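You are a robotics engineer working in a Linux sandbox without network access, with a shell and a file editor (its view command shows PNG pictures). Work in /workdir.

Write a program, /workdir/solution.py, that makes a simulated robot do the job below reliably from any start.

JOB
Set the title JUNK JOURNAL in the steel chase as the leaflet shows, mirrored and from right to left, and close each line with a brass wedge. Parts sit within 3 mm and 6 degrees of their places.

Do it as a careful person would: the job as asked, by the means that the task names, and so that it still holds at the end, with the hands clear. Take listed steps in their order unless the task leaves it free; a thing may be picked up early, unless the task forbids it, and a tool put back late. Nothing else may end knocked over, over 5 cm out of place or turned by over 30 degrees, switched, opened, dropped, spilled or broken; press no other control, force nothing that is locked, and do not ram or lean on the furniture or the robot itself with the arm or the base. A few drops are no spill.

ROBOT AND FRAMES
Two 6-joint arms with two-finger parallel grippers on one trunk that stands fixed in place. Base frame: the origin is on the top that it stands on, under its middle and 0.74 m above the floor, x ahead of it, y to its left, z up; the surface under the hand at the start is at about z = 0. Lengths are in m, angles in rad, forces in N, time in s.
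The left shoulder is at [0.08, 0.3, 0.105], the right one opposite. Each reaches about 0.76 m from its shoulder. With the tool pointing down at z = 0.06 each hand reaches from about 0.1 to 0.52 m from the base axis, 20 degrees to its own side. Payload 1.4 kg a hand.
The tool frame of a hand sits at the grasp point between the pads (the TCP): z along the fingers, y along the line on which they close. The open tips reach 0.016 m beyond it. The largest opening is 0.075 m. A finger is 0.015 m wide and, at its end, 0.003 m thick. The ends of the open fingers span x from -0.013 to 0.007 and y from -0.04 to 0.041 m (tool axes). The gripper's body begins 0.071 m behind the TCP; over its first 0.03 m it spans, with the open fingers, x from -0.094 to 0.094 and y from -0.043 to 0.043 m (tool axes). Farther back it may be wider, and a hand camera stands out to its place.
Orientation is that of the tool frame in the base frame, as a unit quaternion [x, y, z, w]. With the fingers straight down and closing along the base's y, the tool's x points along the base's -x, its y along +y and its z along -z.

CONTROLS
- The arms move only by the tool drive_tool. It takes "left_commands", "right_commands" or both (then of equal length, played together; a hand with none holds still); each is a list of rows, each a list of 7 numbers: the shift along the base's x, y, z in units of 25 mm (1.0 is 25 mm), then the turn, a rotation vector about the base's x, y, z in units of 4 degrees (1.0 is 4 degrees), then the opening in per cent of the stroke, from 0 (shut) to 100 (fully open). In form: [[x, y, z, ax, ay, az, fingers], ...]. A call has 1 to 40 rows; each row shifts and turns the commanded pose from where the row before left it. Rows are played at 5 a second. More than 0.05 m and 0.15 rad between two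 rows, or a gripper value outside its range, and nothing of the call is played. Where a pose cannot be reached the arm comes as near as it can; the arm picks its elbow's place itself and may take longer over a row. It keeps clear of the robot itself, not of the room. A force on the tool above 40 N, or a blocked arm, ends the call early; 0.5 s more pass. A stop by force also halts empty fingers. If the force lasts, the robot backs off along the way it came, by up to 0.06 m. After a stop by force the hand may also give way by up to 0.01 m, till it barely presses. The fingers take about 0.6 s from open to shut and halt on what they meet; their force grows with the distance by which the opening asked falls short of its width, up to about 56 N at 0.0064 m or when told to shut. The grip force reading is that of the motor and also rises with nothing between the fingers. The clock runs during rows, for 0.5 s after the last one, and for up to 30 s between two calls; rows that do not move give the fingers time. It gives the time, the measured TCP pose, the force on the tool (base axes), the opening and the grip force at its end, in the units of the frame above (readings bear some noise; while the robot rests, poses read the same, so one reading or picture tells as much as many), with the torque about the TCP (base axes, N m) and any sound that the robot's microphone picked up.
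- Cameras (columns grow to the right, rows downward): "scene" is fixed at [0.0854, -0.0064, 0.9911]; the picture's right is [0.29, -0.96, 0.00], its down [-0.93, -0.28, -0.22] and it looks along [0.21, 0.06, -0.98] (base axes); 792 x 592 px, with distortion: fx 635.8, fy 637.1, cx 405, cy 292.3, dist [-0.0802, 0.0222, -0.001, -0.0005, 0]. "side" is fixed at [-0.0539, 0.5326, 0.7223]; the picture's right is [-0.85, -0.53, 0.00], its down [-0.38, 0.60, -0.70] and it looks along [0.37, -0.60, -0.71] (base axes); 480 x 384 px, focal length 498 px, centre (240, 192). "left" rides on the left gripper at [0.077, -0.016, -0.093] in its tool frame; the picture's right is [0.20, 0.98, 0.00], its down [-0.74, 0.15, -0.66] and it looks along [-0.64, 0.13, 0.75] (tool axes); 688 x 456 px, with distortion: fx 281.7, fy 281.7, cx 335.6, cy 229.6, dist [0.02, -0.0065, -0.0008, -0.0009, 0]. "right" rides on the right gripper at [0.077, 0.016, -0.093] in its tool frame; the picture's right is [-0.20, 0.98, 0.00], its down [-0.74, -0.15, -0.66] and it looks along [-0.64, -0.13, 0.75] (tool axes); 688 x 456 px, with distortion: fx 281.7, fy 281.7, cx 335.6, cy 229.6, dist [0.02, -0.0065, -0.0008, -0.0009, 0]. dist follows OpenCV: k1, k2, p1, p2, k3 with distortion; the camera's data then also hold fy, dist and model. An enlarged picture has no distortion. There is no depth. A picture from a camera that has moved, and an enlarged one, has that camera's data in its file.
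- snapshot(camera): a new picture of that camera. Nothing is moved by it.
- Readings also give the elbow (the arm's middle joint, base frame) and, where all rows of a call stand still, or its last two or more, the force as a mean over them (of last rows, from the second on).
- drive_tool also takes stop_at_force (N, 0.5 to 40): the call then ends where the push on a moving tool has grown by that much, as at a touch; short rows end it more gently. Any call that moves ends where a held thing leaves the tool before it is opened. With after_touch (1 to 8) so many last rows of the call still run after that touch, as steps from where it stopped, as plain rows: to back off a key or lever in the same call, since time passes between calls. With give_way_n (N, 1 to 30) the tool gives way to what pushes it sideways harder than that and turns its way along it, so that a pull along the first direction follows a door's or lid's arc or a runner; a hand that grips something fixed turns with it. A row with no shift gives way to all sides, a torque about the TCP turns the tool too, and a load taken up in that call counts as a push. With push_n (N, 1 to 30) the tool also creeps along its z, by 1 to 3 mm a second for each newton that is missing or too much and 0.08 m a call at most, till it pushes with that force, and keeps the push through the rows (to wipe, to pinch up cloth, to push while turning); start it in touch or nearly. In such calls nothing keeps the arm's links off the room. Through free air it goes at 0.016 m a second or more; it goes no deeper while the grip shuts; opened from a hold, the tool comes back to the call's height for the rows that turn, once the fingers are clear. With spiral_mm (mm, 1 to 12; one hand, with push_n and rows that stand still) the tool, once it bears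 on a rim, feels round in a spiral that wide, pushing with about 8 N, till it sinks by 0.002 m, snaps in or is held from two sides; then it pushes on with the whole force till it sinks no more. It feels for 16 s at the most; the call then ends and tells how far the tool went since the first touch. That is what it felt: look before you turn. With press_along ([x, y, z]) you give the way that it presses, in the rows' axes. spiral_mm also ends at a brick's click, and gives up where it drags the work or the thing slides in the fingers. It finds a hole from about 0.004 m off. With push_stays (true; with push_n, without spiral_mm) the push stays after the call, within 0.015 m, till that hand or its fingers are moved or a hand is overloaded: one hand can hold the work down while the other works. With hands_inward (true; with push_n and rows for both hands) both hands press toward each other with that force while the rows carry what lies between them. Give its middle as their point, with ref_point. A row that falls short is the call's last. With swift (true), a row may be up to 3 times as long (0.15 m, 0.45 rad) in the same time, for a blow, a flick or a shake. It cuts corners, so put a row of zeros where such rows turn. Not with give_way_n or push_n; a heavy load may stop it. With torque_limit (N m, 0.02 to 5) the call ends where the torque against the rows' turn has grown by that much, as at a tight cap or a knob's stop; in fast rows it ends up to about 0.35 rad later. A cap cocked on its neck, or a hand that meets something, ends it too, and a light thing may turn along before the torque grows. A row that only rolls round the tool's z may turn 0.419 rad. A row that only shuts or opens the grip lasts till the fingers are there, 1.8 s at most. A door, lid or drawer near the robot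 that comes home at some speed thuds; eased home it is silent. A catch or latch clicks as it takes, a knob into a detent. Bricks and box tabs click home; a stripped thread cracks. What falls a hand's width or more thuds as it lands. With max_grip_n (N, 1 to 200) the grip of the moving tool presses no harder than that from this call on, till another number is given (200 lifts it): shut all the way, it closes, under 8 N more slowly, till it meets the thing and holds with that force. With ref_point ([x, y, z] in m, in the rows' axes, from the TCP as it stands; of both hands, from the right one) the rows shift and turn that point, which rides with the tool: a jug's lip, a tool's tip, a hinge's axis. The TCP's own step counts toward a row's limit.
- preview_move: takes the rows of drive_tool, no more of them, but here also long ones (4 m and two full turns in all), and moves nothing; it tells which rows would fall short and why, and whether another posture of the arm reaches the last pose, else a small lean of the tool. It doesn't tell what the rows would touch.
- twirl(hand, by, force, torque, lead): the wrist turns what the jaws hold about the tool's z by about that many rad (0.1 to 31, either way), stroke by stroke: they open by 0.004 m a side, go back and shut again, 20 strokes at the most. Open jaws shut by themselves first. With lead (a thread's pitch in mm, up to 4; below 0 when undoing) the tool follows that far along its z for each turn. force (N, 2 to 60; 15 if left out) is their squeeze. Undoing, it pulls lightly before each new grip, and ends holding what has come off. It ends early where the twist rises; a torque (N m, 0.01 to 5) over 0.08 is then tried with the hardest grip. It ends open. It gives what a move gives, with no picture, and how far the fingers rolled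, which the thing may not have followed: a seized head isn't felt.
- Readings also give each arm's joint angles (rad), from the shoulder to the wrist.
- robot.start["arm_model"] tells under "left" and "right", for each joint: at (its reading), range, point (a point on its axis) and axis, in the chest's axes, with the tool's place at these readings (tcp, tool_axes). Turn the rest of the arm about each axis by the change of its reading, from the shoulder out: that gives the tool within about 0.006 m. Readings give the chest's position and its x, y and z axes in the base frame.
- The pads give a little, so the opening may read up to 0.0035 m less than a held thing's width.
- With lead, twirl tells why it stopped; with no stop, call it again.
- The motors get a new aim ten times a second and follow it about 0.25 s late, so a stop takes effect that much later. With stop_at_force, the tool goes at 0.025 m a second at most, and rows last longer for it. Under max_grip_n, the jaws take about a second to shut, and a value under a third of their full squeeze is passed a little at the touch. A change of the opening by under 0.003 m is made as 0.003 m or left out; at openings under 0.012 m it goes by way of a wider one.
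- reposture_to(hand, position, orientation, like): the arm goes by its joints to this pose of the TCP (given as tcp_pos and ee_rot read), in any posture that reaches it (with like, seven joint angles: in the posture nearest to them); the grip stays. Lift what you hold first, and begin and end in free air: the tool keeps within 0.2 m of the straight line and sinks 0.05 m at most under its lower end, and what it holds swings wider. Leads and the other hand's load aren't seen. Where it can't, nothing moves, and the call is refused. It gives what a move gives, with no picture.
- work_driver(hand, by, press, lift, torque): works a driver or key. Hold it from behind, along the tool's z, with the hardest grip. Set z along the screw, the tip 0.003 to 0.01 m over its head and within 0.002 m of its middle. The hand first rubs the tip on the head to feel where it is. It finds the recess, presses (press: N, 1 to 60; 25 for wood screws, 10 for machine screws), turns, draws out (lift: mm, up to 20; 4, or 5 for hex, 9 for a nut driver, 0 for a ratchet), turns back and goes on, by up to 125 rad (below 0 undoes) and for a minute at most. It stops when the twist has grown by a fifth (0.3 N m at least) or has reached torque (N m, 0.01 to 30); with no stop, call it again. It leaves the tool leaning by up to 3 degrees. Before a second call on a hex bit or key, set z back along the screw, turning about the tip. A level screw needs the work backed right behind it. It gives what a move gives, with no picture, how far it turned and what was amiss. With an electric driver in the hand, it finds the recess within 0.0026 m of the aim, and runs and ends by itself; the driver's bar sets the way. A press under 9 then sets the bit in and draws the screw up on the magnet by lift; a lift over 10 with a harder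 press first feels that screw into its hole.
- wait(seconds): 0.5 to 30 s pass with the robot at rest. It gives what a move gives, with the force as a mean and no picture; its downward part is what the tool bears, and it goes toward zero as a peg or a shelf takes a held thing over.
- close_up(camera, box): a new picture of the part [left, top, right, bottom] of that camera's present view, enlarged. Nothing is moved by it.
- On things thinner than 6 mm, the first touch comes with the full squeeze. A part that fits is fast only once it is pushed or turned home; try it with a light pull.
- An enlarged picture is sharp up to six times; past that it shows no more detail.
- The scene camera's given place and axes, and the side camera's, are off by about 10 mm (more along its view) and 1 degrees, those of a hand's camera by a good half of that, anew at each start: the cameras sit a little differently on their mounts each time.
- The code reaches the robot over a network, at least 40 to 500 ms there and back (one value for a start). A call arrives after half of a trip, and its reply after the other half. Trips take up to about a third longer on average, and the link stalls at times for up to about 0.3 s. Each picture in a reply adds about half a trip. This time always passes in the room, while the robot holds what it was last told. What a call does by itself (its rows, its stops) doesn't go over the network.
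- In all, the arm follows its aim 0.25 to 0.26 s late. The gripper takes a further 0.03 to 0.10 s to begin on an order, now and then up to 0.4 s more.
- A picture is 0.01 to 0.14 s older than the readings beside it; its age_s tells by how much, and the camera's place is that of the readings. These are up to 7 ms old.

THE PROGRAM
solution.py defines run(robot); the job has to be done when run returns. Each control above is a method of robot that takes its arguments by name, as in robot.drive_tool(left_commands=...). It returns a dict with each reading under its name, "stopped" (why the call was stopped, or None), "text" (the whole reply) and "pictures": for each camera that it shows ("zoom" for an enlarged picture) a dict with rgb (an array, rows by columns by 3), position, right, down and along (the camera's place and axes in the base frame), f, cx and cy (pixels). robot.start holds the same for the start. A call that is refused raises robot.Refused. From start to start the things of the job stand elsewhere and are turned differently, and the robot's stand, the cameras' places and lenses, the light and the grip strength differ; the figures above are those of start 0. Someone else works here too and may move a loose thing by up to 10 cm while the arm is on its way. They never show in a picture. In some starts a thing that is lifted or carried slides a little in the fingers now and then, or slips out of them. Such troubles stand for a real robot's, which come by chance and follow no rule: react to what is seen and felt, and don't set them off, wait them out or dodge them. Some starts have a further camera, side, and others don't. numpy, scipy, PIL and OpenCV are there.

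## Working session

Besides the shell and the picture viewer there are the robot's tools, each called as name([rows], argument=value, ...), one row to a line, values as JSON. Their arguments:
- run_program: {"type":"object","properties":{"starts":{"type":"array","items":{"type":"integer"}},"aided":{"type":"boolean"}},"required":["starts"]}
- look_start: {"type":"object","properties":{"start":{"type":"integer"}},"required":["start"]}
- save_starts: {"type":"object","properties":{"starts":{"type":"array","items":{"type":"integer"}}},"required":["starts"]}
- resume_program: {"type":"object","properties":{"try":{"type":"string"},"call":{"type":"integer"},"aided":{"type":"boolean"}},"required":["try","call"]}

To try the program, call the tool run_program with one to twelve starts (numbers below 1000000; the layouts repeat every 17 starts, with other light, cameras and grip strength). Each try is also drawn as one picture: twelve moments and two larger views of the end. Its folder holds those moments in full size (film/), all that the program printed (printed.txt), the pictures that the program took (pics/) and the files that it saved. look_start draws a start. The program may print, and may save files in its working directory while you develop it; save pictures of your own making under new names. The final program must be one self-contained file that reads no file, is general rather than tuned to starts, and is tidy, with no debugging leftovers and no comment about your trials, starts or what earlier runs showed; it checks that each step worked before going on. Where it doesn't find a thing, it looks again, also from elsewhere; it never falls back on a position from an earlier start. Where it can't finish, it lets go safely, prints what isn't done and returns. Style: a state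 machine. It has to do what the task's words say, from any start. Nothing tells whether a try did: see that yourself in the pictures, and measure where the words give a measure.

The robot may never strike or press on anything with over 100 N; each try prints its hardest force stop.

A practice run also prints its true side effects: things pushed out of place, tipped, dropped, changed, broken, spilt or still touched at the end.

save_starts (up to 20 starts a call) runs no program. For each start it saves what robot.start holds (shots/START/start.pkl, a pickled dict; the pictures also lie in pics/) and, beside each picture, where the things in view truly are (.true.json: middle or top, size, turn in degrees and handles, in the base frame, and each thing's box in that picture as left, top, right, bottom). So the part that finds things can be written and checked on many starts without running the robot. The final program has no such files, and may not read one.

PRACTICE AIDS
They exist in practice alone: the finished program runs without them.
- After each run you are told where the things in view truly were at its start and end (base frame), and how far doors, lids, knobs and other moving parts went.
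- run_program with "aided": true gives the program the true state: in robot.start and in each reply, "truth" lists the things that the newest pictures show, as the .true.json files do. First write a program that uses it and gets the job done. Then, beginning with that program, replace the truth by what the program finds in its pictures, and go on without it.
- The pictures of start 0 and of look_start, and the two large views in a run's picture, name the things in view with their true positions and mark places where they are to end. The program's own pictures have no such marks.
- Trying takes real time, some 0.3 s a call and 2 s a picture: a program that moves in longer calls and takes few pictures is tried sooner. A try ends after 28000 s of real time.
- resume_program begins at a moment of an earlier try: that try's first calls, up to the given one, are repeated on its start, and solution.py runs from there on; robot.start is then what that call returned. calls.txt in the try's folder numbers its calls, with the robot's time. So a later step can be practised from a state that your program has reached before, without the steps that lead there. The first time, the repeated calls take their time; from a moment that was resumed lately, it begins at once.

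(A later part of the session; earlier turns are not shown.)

View /workdir/pics/leaf.png

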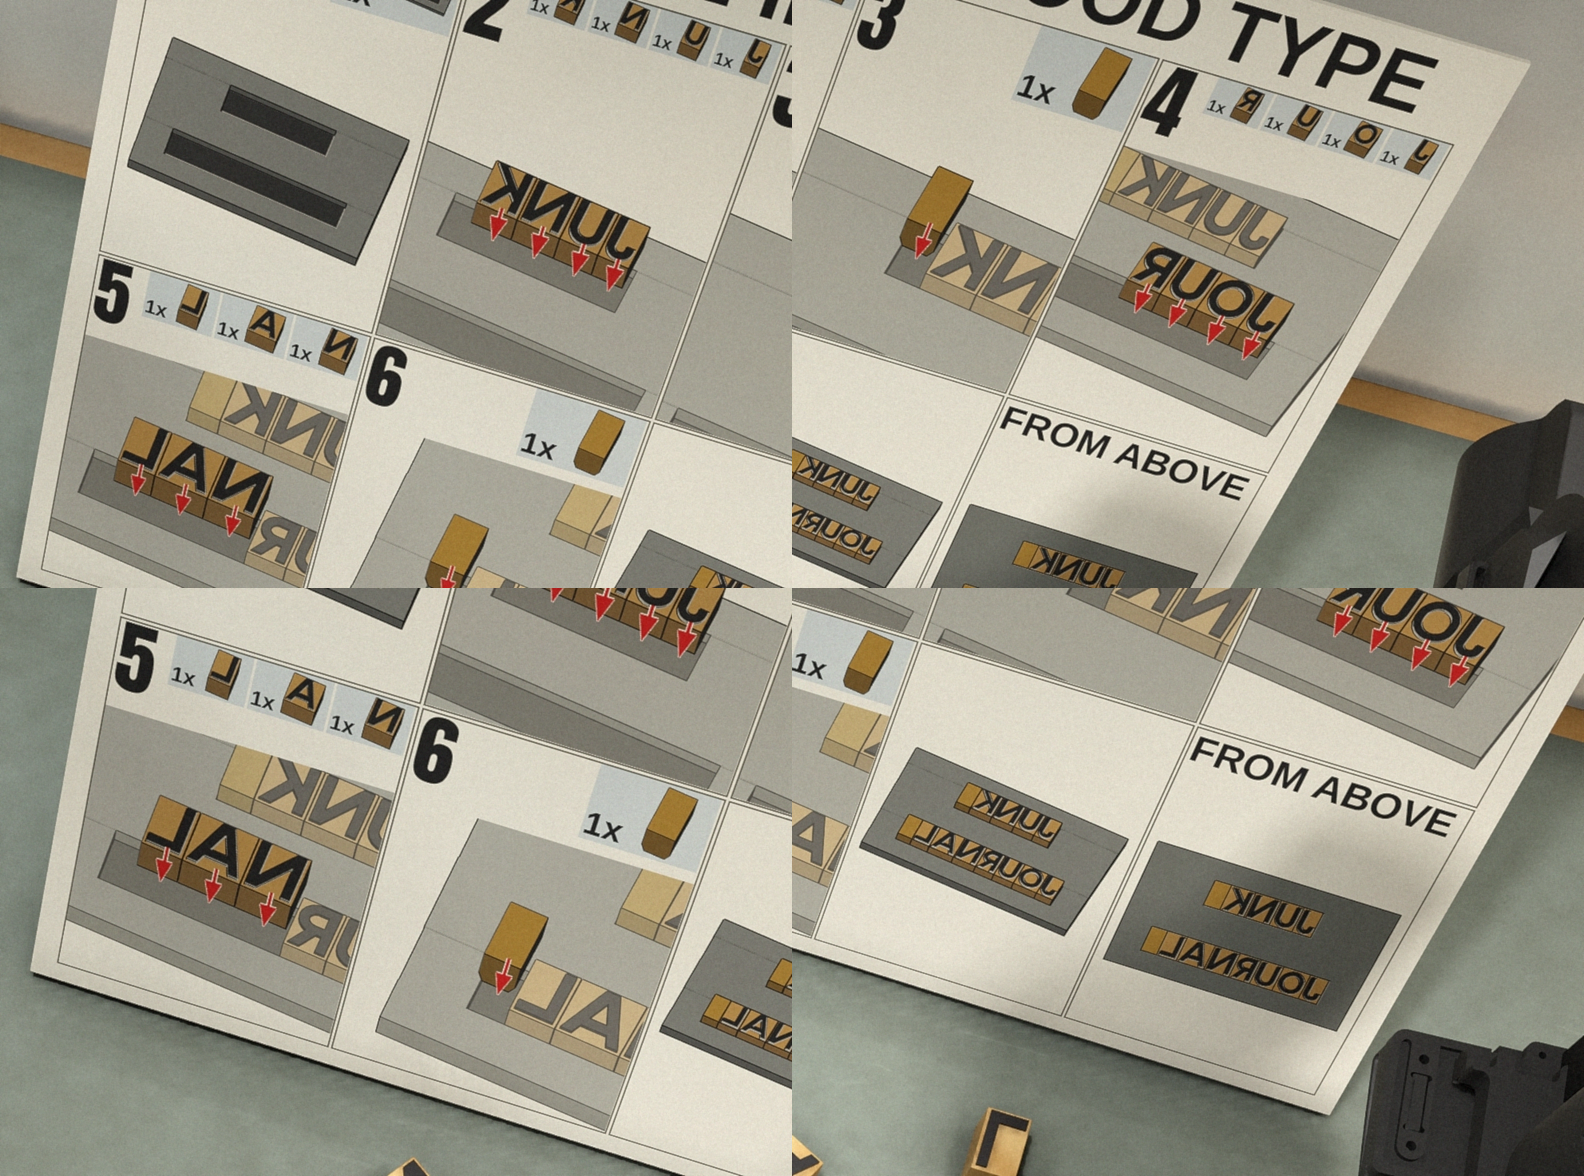

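View /workdir/pics/parts.png

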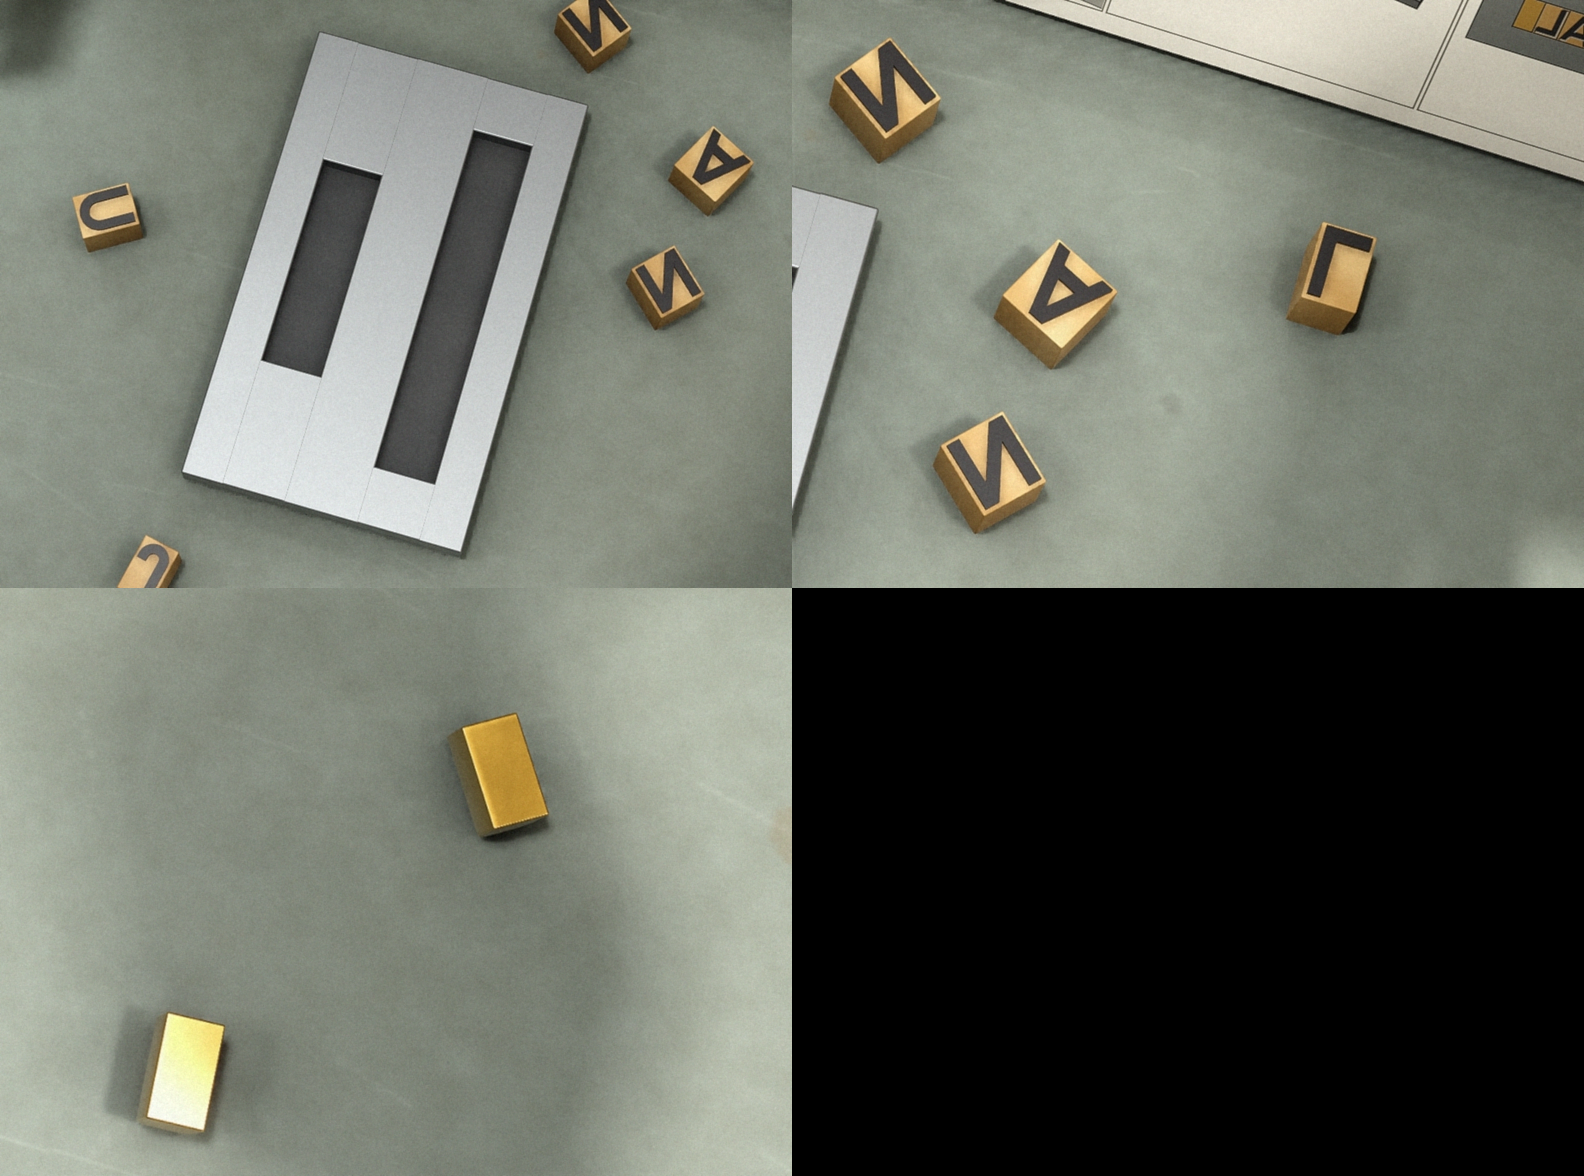

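View /workdir/runs/003_start0/film.png

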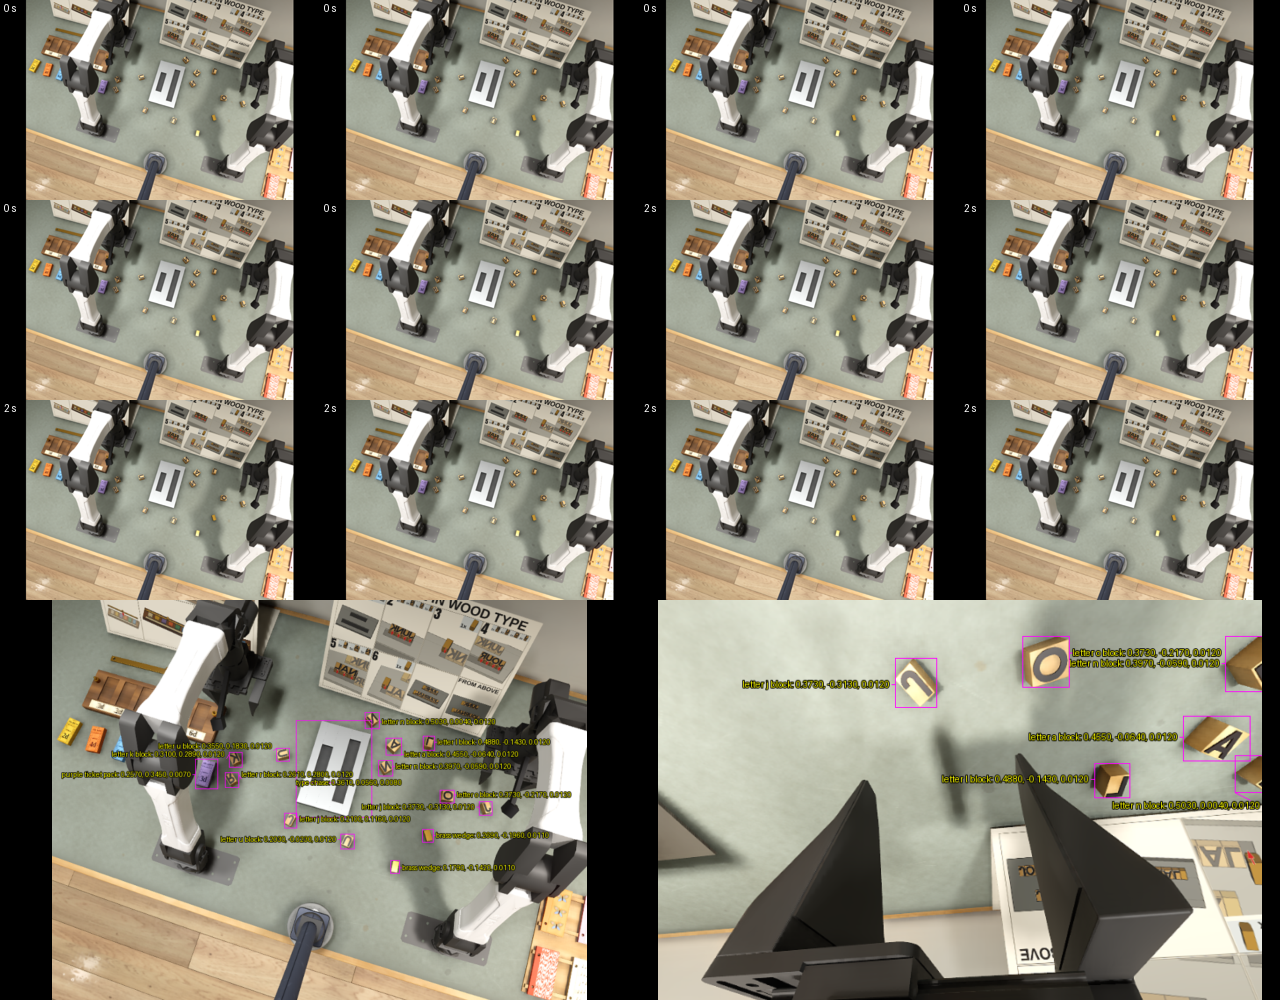

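```bash
cd /workdir; cat > kin.py <<'E'
import numpy as np, pickle
from scipy.spatial.transform import Rotation as Rot
def rv(v): return Rot.from_rotvec(v).as_matrix()
def down(yaw): return rv([0,0,yaw])@np.diag([-1.,1,-1])
class Kin:
    def __init__(s,m,chest):
        k=[0,1,3,4,5,6]
        s.at=np.array(m['at'])[k]; s.range=np.array(m['range'])[k]
        s.point=np.array(m['point'])[k]+chest
        s.axis=np.array(m['axis'])[k]; s.axis/=np.linalg.norm(s.axis,axis=1)[:,None]
        s.tcp=np.array(m['tcp'])+chest
        s.R=Rot.from_matrix(np.array(m['tool_axes']).T).as_matrix()
    def fk(s,q):
        R=np.eye(3);t=np.zeros(3);ax=[];pt=[]
        for i in range(6):
            ax.append(R@s.axis[i]);pt.append(R@s.point[i]+t)
            Ri=rv(s.axis[i]*(q[i]-s.at[i]))
            t=t+R@(s.point[i]-Ri@s.point[i]);R=R@Ri
        p=R@s.tcp+t
        ax=np.array(ax);pt=np.array(pt)
        J=np.vstack([np.cross(ax,p-pt).T,ax.T])
        return p,R@s.R,J
    def ik(s,p,R,q=None):
        q=s.at.copy() if q is None else q.copy()
        for _ in range(60):
            a,B,J=s.fk(q)
            e=np.r_[p-a,Rot.from_matrix(R@B.T).as_rotvec()]
            if np.linalg.norm(e)<1e-5: return q
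            d=np.linalg.solve(J.T@J+1e-5*np.eye(6),J.T@e)
            q+=d*min(1,.4/np.abs(d).max())
        return None
if __name__=='__main__':
    d=pickle.load(open('shots/0/start.pkl','rb'))
    K=Kin(d['arm_model']['right'],np.array(d['chest position']))
    print(K.fk(K.at)[:2])
    for yaw in (0,90):
      print('yaw',yaw)
      for z in (0.03,0.06,0.1,0.15,0.2,0.3):
        s=''
        for r in np.arange(.1,.72,.05):
            q=K.ik(np.array([.06+r,-.3,z]),down(np.radians(yaw)))
            if q is None: s+=f' {r:.2f}:--'
            else:
                m=np.minimum(q-K.range[:,0],K.range[:,1]-q)
                s+=f' {r:.2f}:J{m.argmin()+1}{m.min():+.2f}'
        print(z,s)
E
python3 kin.py
cat > solution.py <<'E'
import numpy as np, os, sys, time, pickle
def run(robot):
    print(os.getcwd(), os.path.exists('/workdir/kin.py'), os.cpu_count())
    def show(t,r):
        print(t, r['time'], r.get('right_tcp_pos'), r.get('right_ee_rot'), r.get('right_joint angles'), r.get('right_force'), r.get('right_opening'), r['stopped'], list(r.get('pictures',{})))
    t=time.time()
    r=robot.drive_tool(right_commands=[[0,0,0,0,0,0,100]]); show('zero',r); print(r['text']); print(list(r))
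    for i in range(3): show('zero',robot.drive_tool(right_commands=[[0,0,0,0,0,0,100]]))
    show('y+100',robot.drive_tool(right_commands=[[0,1,0,0,0,0,100]]*4))
    show('zero',robot.drive_tool(right_commands=[[0,0,0,0,0,0,100]]))
    show('y+100 z-50',robot.drive_tool(right_commands=[[0,1,-.5,0,0,0,100]]*4))
    for ax in range(3):
        for sg in (1,-1):
            for i in range(8):
                row=[0,0,0,0,0,0,100]; row[ax]=sg*0.04
                show(f'ax{ax} {sg}mm',robot.drive_tool(right_commands=[row]))
    print(time.time()-t)
    r=robot.snapshot(camera='right'); print(r['text'],list(r))
    print(time.time()-t)
    r=robot.preview_move(right_commands=[[10,0,0,0,0,0,100]]); print(r)
E
```

```text
(array([ 0.3984, -0.2958,  0.124 ]), array([[-0.9999317 ,  0.00473353, -0.01068556],
       [ 0.00466665,  0.99996942,  0.00627491],
       [ 0.01071494,  0.00622462, -0.99992322]]))
yaw 0
0.03  0.10:J4+0.49 0.15:J4+0.58 0.20:J4+0.61 0.25:J4+0.59 0.30:J4+0.55 0.35:J4+0.46 0.40:J4+0.34 0.45:J4+0.11 0.50:-- 0.55:-- 0.60:-- 0.65:-- 0.70:--
0.06  0.10:J4+0.35 0.15:J4+0.44 0.20:J4+0.48 0.25:J4+0.47 0.30:J4+0.43 0.35:J4+0.35 0.40:J4+0.23 0.45:J4-0.07 0.50:-- 0.55:-- 0.60:-- 0.65:-- 0.70:--
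0.1  0.10:J4+0.19 0.15:J4+0.27 0.20:J4+0.31 0.25:J4+0.32 0.30:J4+0.28 0.35:J4+0.20 0.40:J4+0.06 0.45:-- 0.50:-- 0.55:-- 0.60:-- 0.65:-- 0.70:--
0.15  0.10:J4-0.00 0.15:J4+0.08 0.20:J4+0.12 0.25:J4+0.12 0.30:J4+0.08 0.35:J4-0.01 0.40:J4-0.24 0.45:-- 0.50:-- 0.55:-- 0.60:-- 0.65:-- 0.70:--
0.2  0.10:J4-0.18 0.15:J4-0.12 0.20:J4-0.08 0.25:J4-0.09 0.30:J4-0.14 0.35:J4-0.29 0.40:-- 0.45:-- 0.50:-- 0.55:-- 0.60:-- 0.65:-- 0.70:--
0.3  0.10:J4-0.57 0.15:J4-0.54 0.20:J4-0.56 0.25:J4-0.72 0.30:-- 0.35:-- 0.40:-- 0.45:-- 0.50:-- 0.55:-- 0.60:-- 0.65:-- 0.70:--
yaw 90
0.03  0.10:J4+0.39 0.15:J4+0.52 0.20:J4+0.59 0.25:J4+0.61 0.30:J4+0.59 0.35:J4+0.53 0.40:J4+0.45 0.45:J4+0.31 0.50:J4+0.04 0.55:-- 0.60:-- 0.65:-- 0.70:--
0.06  0.10:J4+0.26 0.15:J4+0.38 0.20:J4+0.45 0.25:J4+0.48 0.30:J4+0.47 0.35:J4+0.42 0.40:J4+0.34 0.45:J4+0.20 0.50:-- 0.55:-- 0.60:-- 0.65:-- 0.70:--
0.1  0.10:J4+0.10 0.15:J4+0.21 0.20:J4+0.29 0.25:J4+0.32 0.30:J4+0.31 0.35:J4+0.27 0.40:J4+0.18 0.45:J4+0.02 0.50:-- 0.55:-- 0.60:-- 0.65:-- 0.70:--
0.15  0.10:J4-0.08 0.15:J4+0.02 0.20:J4+0.09 0.25:J4+0.12 0.30:J4+0.11 0.35:J4+0.07 0.40:J4-0.03 0.45:-- 0.50:-- 0.55:-- 0.60:-- 0.65:-- 0.70:--
0.2  0.10:J4-0.25 0.15:J4-0.16 0.20:J4-0.11 0.25:J4-0.08 0.30:J4-0.10 0.35:J4-0.16 0.40:J4-0.34 0.45:-- 0.50:-- 0.55:-- 0.60:-- 0.65:-- 0.70:--
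0.3  0.10:J4-0.62 0.15:J4-0.56 0.20:J4-0.54 0.25:J4-0.57 0.30:-- 0.35:-- 0.40:-- 0.45:-- 0.50:-- 0.55:-- 0.60:-- 0.65:-- 0.70:--
```

run_program(starts=[5])

```text
start 5: the program ran to its end; ended at 51 s after 57 calls; force stops 0; side effects: none; picture: runs/004_start5/film.png
truly, at the start (base frame, m): type chase middle [0.368, -0.001, 0.008], turned -88.0 degrees; letter j block middle [0.104, -0.047, 0.012], turned 118.0 degrees; letter u block middle [0.316, 0.158, 0.012], turned -113.0 degrees; letter n block middle [0.484, -0.028, 0.012], turned -96.0 degrees; letter k block middle [0.276, 0.217, 0.012], turned -41.0 degrees; brass wedge middle [0.252, -0.173, 0.011], turned 99.0 degrees; letter j block middle [0.256, 0.036, 0.012], turned -44.0 degrees; letter o block middle [0.502, 0.092, 0.012], turned -102.0 degrees; letter u block middle [0.443, 0.242, 0.012], turned -61.0 degrees; letter r block middle [0.268, 0.115, 0.012], turned 71.0 degrees; letter n block middle [0.412, -0.201, 0.012], turned -48.0 degrees; letter a block middle [0.502, -0.122, 0.012], turned 73.0 degrees; letter l block middle [0.251, -0.072, 0.012], turned 0.0 degrees; brass wedge middle [0.35, -0.174, 0.011], turned 45.0 degrees; purple ticket pack middle [0.257, 0.395, 0.007], turned -87.0 degrees; green ticket pack middle [0.257, 0.469, 0.007], turned -94.0 degrees
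truly, at the end (base frame, m): type chase middle [0.368, -0.001, 0.008], turned -88.0 degrees; letter j block middle [0.104, -0.047, 0.012], turned 118.0 degrees; letter u block middle [0.316, 0.158, 0.012], turned -113.0 degrees; letter n block middle [0.484, -0.028, 0.012], turned -96.0 degrees; letter k block middle [0.276, 0.217, 0.012], turned -41.0 degrees; brass wedge middle [0.252, -0.173, 0.011], turned 99.0 degrees; letter j block middle [0.256, 0.036, 0.012], turned -44.0 degrees; letter o block middle [0.502, 0.092, 0.012], turned -102.0 degrees; letter u block middle [0.443, 0.242, 0.012], turned -61.0 degrees; letter r block middle [0.268, 0.115, 0.012], turned 71.0 degrees; letter n block middle [0.412, -0.201, 0.012], turned -48.0 degrees; letter a block middle [0.502, -0.122, 0.012], turned 73.0 degrees; letter l block middle [0.251, -0.072, 0.012], turned 0.0 degrees; brass wedge middle [0.35, -0.174, 0.011], turned 45.0 degrees; purple ticket pack middle [0.257, 0.395, 0.007], turned -87.0 degrees; green ticket pack middle [0.257, 0.469, 0.007], turned -94.0 degrees
5 None []
ax2 1mm 38.4 [0.3965, -0.0948, 0.071] [0.001, 1.0, 0.002, -0.013] [0.489, 0.675, 0.0, 1.14, 1.347, 1.555, 0.489] [1.2, 1.2, 0.5] 0.075 None []
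ax2 1mm 39.3 [0.3951, -0.0956, 0.0718] [0.001, 1.0, 0.001, -0.016] [0.489, 0.675, 0.0, 1.138, 1.356, 1.555, 0.489] [-0.9, -0.1, -1.7] 0.075 None []
ax2 1mm 40.2 [0.3951, -0.0955, 0.0719] [0.001, 1.0, 0.001, -0.016] [0.489, 0.675, 0.0, 1.138, 1.356, 1.555, 0.489] [-0.3, -0.3, -0.9] 0.075 None []
ax2 1mm 41.0 [0.3959, -0.0951, 0.0739] [0.001, 1.0, 0.002, -0.014] [0.489, 0.675, 0.0, 1.127, 1.361, 1.555, 0.489] [-0.6, 0.2, -0.5] 0.075 None []
ax2 1mm 41.9 [0.3959, -0.0955, 0.0752] [0.001, 1.0, 0.002, -0.014] [0.489, 0.675, 0.0, 1.124, 1.367, 1.555, 0.489] [-0.7, 0.6, -0.7] 0.075 None []
ax2 1mm 43.0 [0.3958, -0.0952, 0.0754] [0.0, 1.0, 0.002, -0.014] [0.489, 0.675, 0.0, 1.124, 1.367, 1.555, 0.489] [0.0, -0.2, 0.1] 0.075 None []
ax2 -1mm 43.9 [0.396, -0.0954, 0.0755] [0.001, 1.0, 0.002, -0.014] [0.489, 0.675, 0.0, 1.122, 1.367, 1.555, 0.489] [-0.7, -0.4, -0.4] 0.075 None []
ax2 -1mm 44.8 [0.3958, -0.0941, 0.0756] [0.0, 1.0, 0.002, -0.013] [0.49, 0.675, 0.0, 1.122, 1.367, 1.555, 0.49] [2.1, 1.5, -0.3] 0.075 None []
ax2 -1mm 45.7 [0.396, -0.0942, 0.0755] [0.0, 1.0, 0.002, -0.013] [0.49, 0.675, 0.0, 1.122, 1.365, 1.555, 0.49] [-0.4, -0.3, -0.5] 0.075 None []
ax2 -1mm 46.5 [0.3961, -0.0943, 0.0755] [0.0, 1.0, 0.002, -0.013] [0.49, 0.675, 0.0, 1.122, 1.365, 1.555, 0.49] [0.4, 0.4, 0.5] 0.075 None []
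ax2 -1mm 47.4 [0.3967, -0.0942, 0.0753] [0.0, 1.0, 0.003, -0.012] [0.49, 0.675, 0.0, 1.122, 1.363, 1.555, 0.49] [1.4, 0.5, 0.3] 0.075 None []
ax2 -1mm 48.5 [0.3972, -0.094, 0.0752] [0.0, 1.0, 0.003, -0.011] [0.489, 0.675, 0.0, 1.122, 1.36, 1.555, 0.49] [1.0, 1.3, 0.2] 0.075 None []
ax2 -1mm 49.4 [0.3974, -0.0942, 0.0735] [0.0, 1.0, 0.004, -0.011] [0.489, 0.675, 0.0, 1.129, 1.353, 1.555, 0.489] [1.4, 1.2, 0.7] 0.075 None []
ax2 -1mm 50.4 [0.3974, -0.0939, 0.0733] [0.0, 1.0, 0.004, -0.011] [0.489, 0.675, 0.0, 1.129, 1.353, 1.555, 0.49] [0.4, 0.1, 0.5] 0.075 None []
17.94095516204834
taken ['stopped', 'text', 'taken', 'pictures']
18.553102254867554
{'stopped': None, 'text': 'right hand would fall short: row 1 (row 1: joint 4 at its end (1 is at the shoulder); short by 0.202 m and 0.0 rad; no clear posture reaches the last pose from here)', 'right hand would fall short': 'row 1 (row 1: joint 4 at its end (1 is at the shoulder); short by 0.202 m and 0.0 rad; no clear posture reaches the last pose from here)', 'pictures': {}}
```

```bash
cd /workdir; cat runs/004_start5/printed.txt | sed 's/0.075 None \[\]//' | head -64
```

```text
/workdir/runs/004_start5 True 2
zero 0.9 [0.3978, -0.2952, 0.1237] [0.0, 1.0, 0.004, -0.007] [0.009, 0.445, 0.0, 1.285, 1.424, 1.562, 0.009] [0.2, 0.7, 0.3] 
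time: 0.9
left_tcp_pos: [0.3964, 0.2948, 0.1209]
left_ee_rot: [0.0, 1.0, -0.003, -0.004]
left_force: [0.1, 0.4, -0.9]
left_mean force: [-0.03, -0.07, 0.0]
left_wrist_torque: [0.01, 0.05, -0.02]
left_opening: 0.075
left_grasp_force: 0.1
left_joint angles: [0.01, 0.433, 0.0, 1.314, 1.403, 1.564, 0.009]
left_elbow: [0.1909, 0.299, 0.3449]
right_tcp_pos: [0.3978, -0.2952, 0.1237]
right_ee_rot: [0.0, 1.0, 0.004, -0.007]
right_force: [0.2, 0.7, 0.3]
right_mean force: [0.06, -0.08, 0.28]
right_wrist_torque: [0.01, 0.04, 0.0]
right_opening: 0.075
right_grasp_force: 0.1
right_joint angles: [0.009, 0.445, 0.0, 1.285, 1.424, 1.562, 0.009]
right_elbow: [0.1939, -0.299, 0.343]
right joints allow a turn about the tool's z of: [2.094, -2.094]
chest position: [-0.0001, 0.0, 0.1049]
chest axes: [[1.0, 0.0, 0.0], [0.0, 1.0, 0.0], [0.0, 0.0, 1.0]]
['stopped', 'text', 'time', 'left_tcp_pos', 'left_ee_rot', 'left_force', 'left_mean force', 'left_wrist_torque', 'left_opening', 'left_grasp_force', 'left_joint angles', 'left_elbow', 'right_tcp_pos', 'right_ee_rot', 'right_force', 'right_mean force', 'right_wrist_torque', 'right_opening', 'right_grasp_force', 'right_joint angles', 'right_elbow', "right joints allow a turn about the tool's z of", 'chest position', 'chest axes', 'pictures']
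zero 1.7 [0.3978, -0.2952, 0.1237] [0.0, 1.0, 0.004, -0.007] [0.009, 0.445, 0.0, 1.285, 1.424, 1.562, 0.009] [-0.1, -0.1, 0.7] 
zero 2.6 [0.3978, -0.2952, 0.1237] [0.0, 1.0, 0.004, -0.007] [0.009, 0.445, 0.0, 1.285, 1.424, 1.562, 0.009] [-0.2, 0.7, 0.0] 
zero 3.5 [0.3978, -0.2952, 0.1237] [0.0, 1.0, 0.004, -0.007] [0.009, 0.445, 0.0, 1.285, 1.424, 1.562, 0.009] [0.1, -0.4, -0.2] 
y+100 5.0 [0.3984, -0.1962, 0.1267] [0.0, 1.0, 0.005, -0.004] [0.26, 0.503, 0.0, 1.189, 1.456, 1.559, 0.26] [-2.4, -1.2, -1.4] 
zero 5.9 [0.3984, -0.1958, 0.1267] [-0.001, 1.0, 0.005, -0.004] [0.26, 0.503, 0.0, 1.189, 1.456, 1.559, 0.258] [-1.2, -1.9, -1.0] 
y+100 z-50 7.4 [0.3956, -0.1002, 0.0785] [0.0, 1.0, 0.004, -0.009] [0.478, 0.649, 0.0, 1.152, 1.353, 1.555, 0.478] [-2.4, -1.5, -0.2] 
ax0 1mm 8.2 [0.3972, -0.0983, 0.077] [0.0, 1.0, 0.005, -0.008] [0.48, 0.658, 0.0, 1.143, 1.351, 1.555, 0.48] [-1.5, -0.9, -0.8] 
ax0 1mm 9.1 [0.3984, -0.0979, 0.0763] [0.0, 1.0, 0.005, -0.008] [0.48, 0.661, 0.0, 1.138, 1.351, 1.555, 0.48] [-1.5, -0.8, -0.8] 
ax0 1mm 10.0 [0.3991, -0.0974, 0.0768] [0.0, 1.0, 0.005, -0.007] [0.48, 0.663, 0.0, 1.134, 1.351, 1.555, 0.48] [-1.0, -0.3, -0.4] 
ax0 1mm 10.9 [0.4006, -0.0966, 0.0766] [0.0, 1.0, 0.006, -0.005] [0.48, 0.67, 0.0, 1.124, 1.353, 1.555, 0.48] [-1.6, -1.1, -0.5] 
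ax0 1mm 11.8 [0.4019, -0.0962, 0.0765] [0.0, 1.0, 0.006, -0.005] [0.48, 0.675, 0.0, 1.114, 1.354, 1.555, 0.48] [-1.9, -0.1, -0.8] 
ax0 1mm 12.7 [0.4028, -0.0956, 0.0769] [0.0, 1.0, 0.006, -0.005] [0.48, 0.681, 0.0, 1.107, 1.358, 1.555, 0.48] [-2.3, -1.0, -1.3] 
ax0 1mm 13.5 [0.4044, -0.0954, 0.0757] [0.001, 1.0, 0.006, -0.005] [0.478, 0.689, 0.0, 1.096, 1.361, 1.555, 0.48] [-1.9, -1.6, -1.6] 
ax0 1mm 14.4 [0.4049, -0.0952, 0.076] [0.001, 1.0, 0.006, -0.005] [0.478, 0.689, 0.0, 1.093, 1.361, 1.555, 0.48] [-2.2, -0.4, -0.5] 
ax0 -1mm 15.3 [0.4052, -0.0954, 0.0761] [0.001, 1.0, 0.007, -0.004] [0.478, 0.689, 0.0, 1.093, 1.361, 1.555, 0.48] [-0.8, 0.8, -0.5] 
ax0 -1mm 16.2 [0.4052, -0.0948, 0.0757] [0.0, 1.0, 0.007, -0.004] [0.48, 0.691, 0.0, 1.093, 1.36, 1.555, 0.48] [1.1, 0.7, 0.2] 
ax0 -1mm 17.1 [0.4034, -0.0951, 0.0742] [0.0, 1.0, 0.005, -0.007] [0.48, 0.691, 0.0, 1.1, 1.36, 1.555, 0.48] [0.5, 0.3, 0.5] 
ax0 -1mm 17.9 [0.4026, -0.0956, 0.0729] [0.0, 1.0, 0.004, -0.009] [0.48, 0.691, 0.0, 1.105, 1.358, 1.555, 0.48] [0.8, 0.7, 0.0] 
ax0 -1mm 18.8 [0.401, -0.0962, 0.0698] [0.0, 1.0, 0.003, -0.012] [0.482, 0.691, 0.0, 1.119, 1.353, 1.555, 0.48] [1.9, 0.8, 0.7] 
ax0 -1mm 19.7 [0.3997, -0.0968, 0.0701] [0.0, 1.0, 0.002, -0.013] [0.482, 0.686, 0.0, 1.126, 1.351, 1.555, 0.48] [2.4, 1.4, 0.6] 
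ax0 -1mm 20.6 [0.3992, -0.0969, 0.0702] [0.0, 1.0, 0.002, -0.013] [0.482, 0.684, 0.0, 1.129, 1.351, 1.555, 0.48] [1.4, 0.5, 0.6] 
ax0 -1mm 21.5 [0.3984, -0.0968, 0.0705] [0.0, 1.0, 0.003, -0.013] [0.482, 0.679, 0.0, 1.136, 1.347, 1.555, 0.482] [1.0, 0.9, 0.7] 
ax1 1mm 22.4 [0.398, -0.0963, 0.0705] [0.0, 1.0, 0.002, -0.013] [0.483, 0.679, 0.0, 1.136, 1.349, 1.555, 0.483] [1.8, 1.7, 0.3] 
ax1 1mm 23.3 [0.3977, -0.0952, 0.0703] [0.0, 1.0, 0.003, -0.013] [0.487, 0.679, 0.0, 1.136, 1.347, 1.555, 0.485] [1.6, 0.9, 0.2] 
ax1 1mm 24.1 [0.397, -0.0941, 0.0701] [-0.001, 1.0, 0.003, -0.013] [0.489, 0.679, 0.0, 1.136, 1.347, 1.555, 0.489] [1.2, -0.9, -1.3] 
ax1 1mm 25.0 [0.3969, -0.0941, 0.0701] [-0.001, 1.0, 0.003, -0.013] [0.489, 0.679, 0.0, 1.136, 1.347, 1.555, 0.489] [0.1, 0.3, -0.5] 
ax1 1mm 25.9 [0.3961, -0.0931, 0.0704] [-0.001, 1.0, 0.002, -0.013] [0.492, 0.679, 0.0, 1.136, 1.347, 1.555, 0.492] [0.9, -0.6, -1.0] 
ax1 1mm 26.8 [0.3959, -0.0927, 0.0704] [-0.001, 1.0, 0.002, -0.013] [0.494, 0.679, 0.0, 1.136, 1.347, 1.555, 0.492] [-0.4, -1.8, -0.1] 
ax1 1mm 27.7 [0.3965, -0.0912, 0.0712] [-0.001, 1.0, 0.003, -0.011] [0.496, 0.679, 0.0, 1.133, 1.347, 1.555, 0.494] [-0.5, 0.0, -1.3] 
ax1 1mm 28.6 [0.3975, -0.0899, 0.0732] [-0.001, 1.0, 0.005, -0.008] [0.497, 0.679, 0.0, 1.124, 1.349, 1.555, 0.496] [-1.8, -1.3, -1.5] 
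ax1 -1mm 29.5 [0.3977, -0.0898, 0.0735] [-0.001, 1.0, 0.005, -0.008] [0.497, 0.679, 0.0, 1.122, 1.349, 1.555, 0.496] [-0.4, 0.4, 0.0] 
ax1 -1mm 30.4 [0.3977, -0.0903, 0.0737] [0.0, 1.0, 0.005, -0.008] [0.496, 0.679, 0.0, 1.122, 1.351, 1.555, 0.496] [-0.8, -0.8, -1.0] 
ax1 -1mm 31.3 [0.3983, -0.0908, 0.0738] [0.001, 1.0, 0.005, -0.008] [0.494, 0.679, 0.0, 1.121, 1.351, 1.555, 0.496] [1.0, 0.7, 0.7] 
ax1 -1mm 32.2 [0.3986, -0.0912, 0.0736] [0.001, 1.0, 0.005, -0.008] [0.494, 0.679, 0.0, 1.122, 1.349, 1.555, 0.496] [0.8, -0.3, 0.2] 
ax1 -1mm 33.1 [0.398, -0.0915, 0.0724] [0.001, 1.0, 0.004, -0.01] [0.494, 0.679, 0.0, 1.126, 1.349, 1.555, 0.496] [1.1, 1.6, 0.8] 
ax1 -1mm 33.9 [0.3974, -0.0924, 0.0713] [0.002, 1.0, 0.003, -0.011] [0.492, 0.679, 0.0, 1.133, 1.347, 1.555, 0.494] [2.0, 1.0, 0.0] 
ax1 -1mm 34.8 [0.397, -0.0931, 0.0709] [0.001, 1.0, 0.003, -0.012] [0.49, 0.679, 0.0, 1.134, 1.347, 1.555, 0.492] [1.4, 1.5, 0.6] 
ax1 -1mm 35.7 [0.3969, -0.0949, 0.0706] [0.001, 1.0, 0.003, -0.012] [0.489, 0.677, 0.0, 1.14, 1.346, 1.555, 0.489] [3.2, 1.5, 0.9] 
ax2 1mm 36.6 [0.3968, -0.0948, 0.0705] [0.001, 1.0, 0.003, -0.012] [0.489, 0.677, 0.0, 1.14, 1.346, 1.555, 0.489] [0.6, 0.5, 0.4] 
```

```bash
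cd /workdir; cat > dev.py <<'E'
import numpy as np, pickle
from scipy.spatial.transform import Rotation as Rot
from kin import *
LOG=[]
class A:
    def __init__(s,robot,side):
        s.r=robot;s.side=side;s.last=robot.start;s.grip=100
        s.kin=Kin(robot.start['arm_model'][side],np.array(robot.start['chest position']))
        s.cp,s.cR=s.pose()
    def pose(s):
        return np.array(s.last[s.side+'_tcp_pos']),Rot.from_quat(s.last[s.side+'_ee_rot']).as_matrix()
    def go(s,p,R,grip=None,step=.02,ang=.12,hold=1,**kw):
        if grip is not None:s.grip=grip
        d=np.array(p)-s.cp;w=Rot.from_matrix(R@s.cR.T).as_rotvec()
        n=max(1,int(np.ceil(max(np.linalg.norm(d)/step,np.linalg.norm(w)/ang))))
        rows=[list(d/n/.025)+list(np.degrees(w)/n/4)+[s.grip]]*n+[[0]*6+[s.grip]]*hold
        for i in range(0,len(rows),40): s.drive(rows[i:i+40],**kw)
        s.cp,s.cR=np.array(p,float),R
        return s.last
    def drive(s,rows,**kw):
        s.last=s.r.drive_tool(**{s.side+'_commands':[[float(x) for x in r] for r in rows]},**kw)
        if s.last['stopped']:print('STOP',s.last['stopped'])
        return s.last
    def snap(s,tag,box=None,cam=None):
        cam=cam or s.side
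        r=s.r.snapshot(camera=cam) if box is None else s.r.close_up(camera=cam,box=box)
        pic=list(r['pictures'].values())[0]
        LOG.append(dict(tag=tag,side=s.side,cam=cam,box=box,pic=pic,read={k:v for k,v in s.last.items() if k!='pictures'},cmd=(s.cp,s.cR),truth=r.get('truth')))
        return pic
def save(robot): pickle.dump((robot.start,LOG),open('log.pkl','wb'))
E
cat > solution.py <<'E'
import sys; sys.path.insert(0,'/workdir')
from dev import *
def run(robot):
    c=np.array([t for t in robot.start['truth'] if 'chase' in t['name']][0]['centre'])
    for side in ('right','left'):
        a=A(robot,side); sg=1 if side=='right' else -1
        home=a.pose()
        for g in (100,60,45,33,20,0):
            a.go(a.cp,a.cR,grip=g,hold=4); a.snap(f'grip{g}')
            if g in (45,0): a.snap(f'grip{g}z',[240,120,440,252])
        a.grip=100
        for yaw in (-20,30,60,90,120):
          for dz,off,tilt in ((.11,(.04,0),(0,0)),(.07,(.06,.03),(0.1,0)),(.08,(.05,-.03),(0,-0.1)),(.06,(.03,0),(0,0.1))):
            y=np.radians(yaw*sg)
            p=c+rv([0,0,y])@np.array([off[0],off[1],0]);p[2]=dz
            R=down(y)@rv([tilt[0],tilt[1],0])
            q=a.kin.ik(p,R)
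            if q is None or np.any(q<a.kin.range[:,0]+.03) or np.any(q>a.kin.range[:,1]-.03): print('skip',yaw,dz);continue
            a.go(p,R,hold=2); a.snap('chase')
            if dz==.11: a.snap('chasez',[150,0,500,232])
        a.go(a.cp*[1,1,0]+[0,0,.11],a.cR)
        a.go(*home)
    save(robot)
E
```

```text
(no output)
```

run_program(starts=[5], aided=true)

```text
start 5: the program ran to its end; ended at 62 s after 50 calls; force stops 0; side effects: none; picture: runs/005_start5/film.png
truly, at the start (base frame, m): type chase middle [0.368, -0.001, 0.008], turned -88.0 degrees; letter j block middle [0.104, -0.047, 0.012], turned 118.0 degrees; letter u block middle [0.316, 0.158, 0.012], turned -113.0 degrees; letter n block middle [0.484, -0.028, 0.012], turned -96.0 degrees; letter k block middle [0.276, 0.217, 0.012], turned -41.0 degrees; brass wedge middle [0.252, -0.173, 0.011], turned 99.0 degrees; letter j block middle [0.256, 0.036, 0.012], turned -44.0 degrees; letter o block middle [0.502, 0.092, 0.012], turned -102.0 degrees; letter u block middle [0.443, 0.242, 0.012], turned -61.0 degrees; letter r block middle [0.268, 0.115, 0.012], turned 71.0 degrees; letter n block middle [0.412, -0.201, 0.012], turned -48.0 degrees; letter a block middle [0.502, -0.122, 0.012], turned 73.0 degrees; letter l block middle [0.251, -0.072, 0.012], turned 0.0 degrees; brass wedge middle [0.35, -0.174, 0.011], turned 45.0 degrees; purple ticket pack middle [0.257, 0.395, 0.007], turned -87.0 degrees; green ticket pack middle [0.257, 0.469, 0.007], turned -94.0 degrees
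truly, at the end (base frame, m): type chase middle [0.368, -0.001, 0.008], turned -88.0 degrees; letter j block middle [0.104, -0.047, 0.012], turned 118.0 degrees; letter u block middle [0.316, 0.158, 0.012], turned -113.0 degrees; letter n block middle [0.484, -0.028, 0.012], turned -96.0 degrees; letter k block middle [0.276, 0.217, 0.012], turned -41.0 degrees; brass wedge middle [0.252, -0.173, 0.011], turned 99.0 degrees; letter j block middle [0.256, 0.036, 0.012], turned -44.0 degrees; letter o block middle [0.502, 0.092, 0.012], turned -102.0 degrees; letter u block middle [0.443, 0.242, 0.012], turned -61.0 degrees; letter r block middle [0.268, 0.115, 0.012], turned 71.0 degrees; letter n block middle [0.412, -0.201, 0.012], turned -48.0 degrees; letter a block middle [0.502, -0.122, 0.012], turned 73.0 degrees; letter l block middle [0.251, -0.072, 0.012], turned 0.0 degrees; brass wedge middle [0.35, -0.174, 0.011], turned 45.0 degrees; purple ticket pack middle [0.257, 0.395, 0.007], turned -87.0 degrees; green ticket pack middle [0.257, 0.469, 0.007], turned -94.0 degrees
skip -20 0.11
skip -20 0.07
skip 30 0.11
skip 30 0.07
skip 30 0.08
skip 30 0.06
skip 60 0.11
skip 60 0.07
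skip 60 0.08
skip 60 0.06
skip 90 0.11
skip 90 0.08
skip 90 0.06
skip 120 0.11
skip 120 0.08
skip -20 0.11
skip -20 0.08
skip -20 0.06
skip 30 0.11
skip 30 0.07
skip 30 0.08
skip 30 0.06
skip 60 0.11
skip 60 0.07
skip 60 0.08
skip 60 0.06
skip 90 0.11
skip 90 0.07
skip 90 0.06
skip 120 0.11
skip 120 0.07
```

```bash
cd /workdir; python3 -c "
import pickle,cv2,numpy as np
st,L=pickle.load(open('runs/005_start5/log.pkl','rb'))
for i,l in enumerate(L): print(i,l['tag'],l['side'],l['pic']['rgb'].shape,l['read'][l['side']+'_opening'],l['pic']['f'],l['pic']['cx'],l['pic']['cy'],l['read'][l['side']+'_joint angles'])
I=[cv2.resize(L[i]['pic']['rgb'][:,:,::-1],(660,437)) for i in (0,2,3,6,7,8,9,10,11)]
cv2.imwrite('pics/a.png',np.vstack([np.hstack(I[k:k+3]) for k in (0,3,6)]))
"
```

```text
0 grip100 right (456, 688, 3) 0.075 281.7 335.6 229.6 [0.009, 0.445, 0.0, 1.285, 1.424, 1.562, 0.009]
1 grip60 right (456, 688, 3) 0.0449 281.7 335.6 229.6 [0.009, 0.445, 0.0, 1.285, 1.424, 1.562, 0.009]
2 grip45 right (456, 688, 3) 0.034 281.7 335.6 229.6 [0.01, 0.445, 0.0, 1.285, 1.424, 1.562, 0.009]
3 grip45z right (452, 688, 3) 0.034 968.6 328.7 375.3 [0.01, 0.445, 0.0, 1.285, 1.424, 1.562, 0.009]
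4 grip33 right (456, 688, 3) 0.025 281.7 335.6 229.6 [0.01, 0.445, 0.0, 1.285, 1.424, 1.562, 0.009]
5 grip20 right (456, 688, 3) 0.0149 281.7 335.6 229.6 [0.01, 0.445, 0.0, 1.285, 1.424, 1.562, 0.009]
6 grip0 right (456, 688, 3) 0.0 281.7 335.6 229.6 [0.01, 0.445, 0.0, 1.285, 1.424, 1.562, 0.009]
7 grip0z right (452, 688, 3) 0.0 968.6 328.7 375.3 [0.01, 0.445, 0.0, 1.285, 1.424, 1.562, 0.009]
8 chase right (456, 688, 3) 0.075 281.7 335.6 229.6 [0.579, 0.663, 0.0, 1.096, 1.314, 1.642, 0.925]
9 chase right (456, 688, 3) 0.075 281.7 335.6 229.6 [0.597, 0.888, 0.0, 0.82, 1.48, 1.497, 0.941]
10 chase right (456, 688, 3) 0.075 281.7 335.6 229.6 [0.651, 0.934, 0.0, 0.728, 1.475, 1.511, 0.726]
11 chase right (456, 688, 3) 0.075 281.7 335.6 229.6 [0.702, 0.845, 0.0, 0.923, 1.457, 1.539, 0.257]
12 chase right (456, 688, 3) 0.075 281.7 335.6 229.6 [0.696, 0.895, 0.0, 0.817, 1.487, 1.569, 0.243]
13 grip100 left (456, 688, 3) 0.075 281.7 335.6 229.6 [0.01, 0.433, 0.0, 1.314, 1.403, 1.564, 0.009]
14 grip60 left (456, 688, 3) 0.0449 281.7 335.6 229.6 [0.01, 0.433, 0.0, 1.314, 1.403, 1.564, 0.009]
15 grip45 left (456, 688, 3) 0.034 281.7 335.6 229.6 [0.01, 0.433, 0.0, 1.314, 1.403, 1.564, 0.009]
16 grip45z left (452, 688, 3) 0.034 968.6 328.7 375.3 [0.01, 0.433, 0.0, 1.314, 1.403, 1.564, 0.009]
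17 grip33 left (456, 688, 3) 0.025 281.7 335.6 229.6 [0.01, 0.433, 0.0, 1.314, 1.403, 1.564, 0.009]
18 grip20 left (456, 688, 3) 0.0149 281.7 335.6 229.6 [0.01, 0.433, 0.0, 1.314, 1.403, 1.564, 0.009]
19 grip0 left (456, 688, 3) 0.0 281.7 335.6 229.6 [0.01, 0.433, 0.0, 1.314, 1.403, 1.564, 0.009]
20 grip0z left (452, 688, 3) 0.0 968.6 328.7 375.3 [0.01, 0.433, 0.0, 1.314, 1.403, 1.564, 0.009]
21 chase left (456, 688, 3) 0.0748 281.7 335.6 229.6 [0.51, 0.689, 0.0, 1.11, 1.267, 1.511, 0.857]
22 chase left (456, 688, 3) 0.0748 281.7 335.6 229.6 [0.93, 0.815, 0.0, 0.84, 1.401, 1.508, -0.628]
23 chase left (456, 688, 3) 0.0748 281.7 335.6 229.6 [0.962, 0.641, 0.0, 1.161, 1.318, 1.487, -1.115]
24 chase left (456, 688, 3) 0.0748 281.7 335.6 229.6 [0.965, 0.806, 0.0, 0.967, 1.405, 1.653, -1.121]
```

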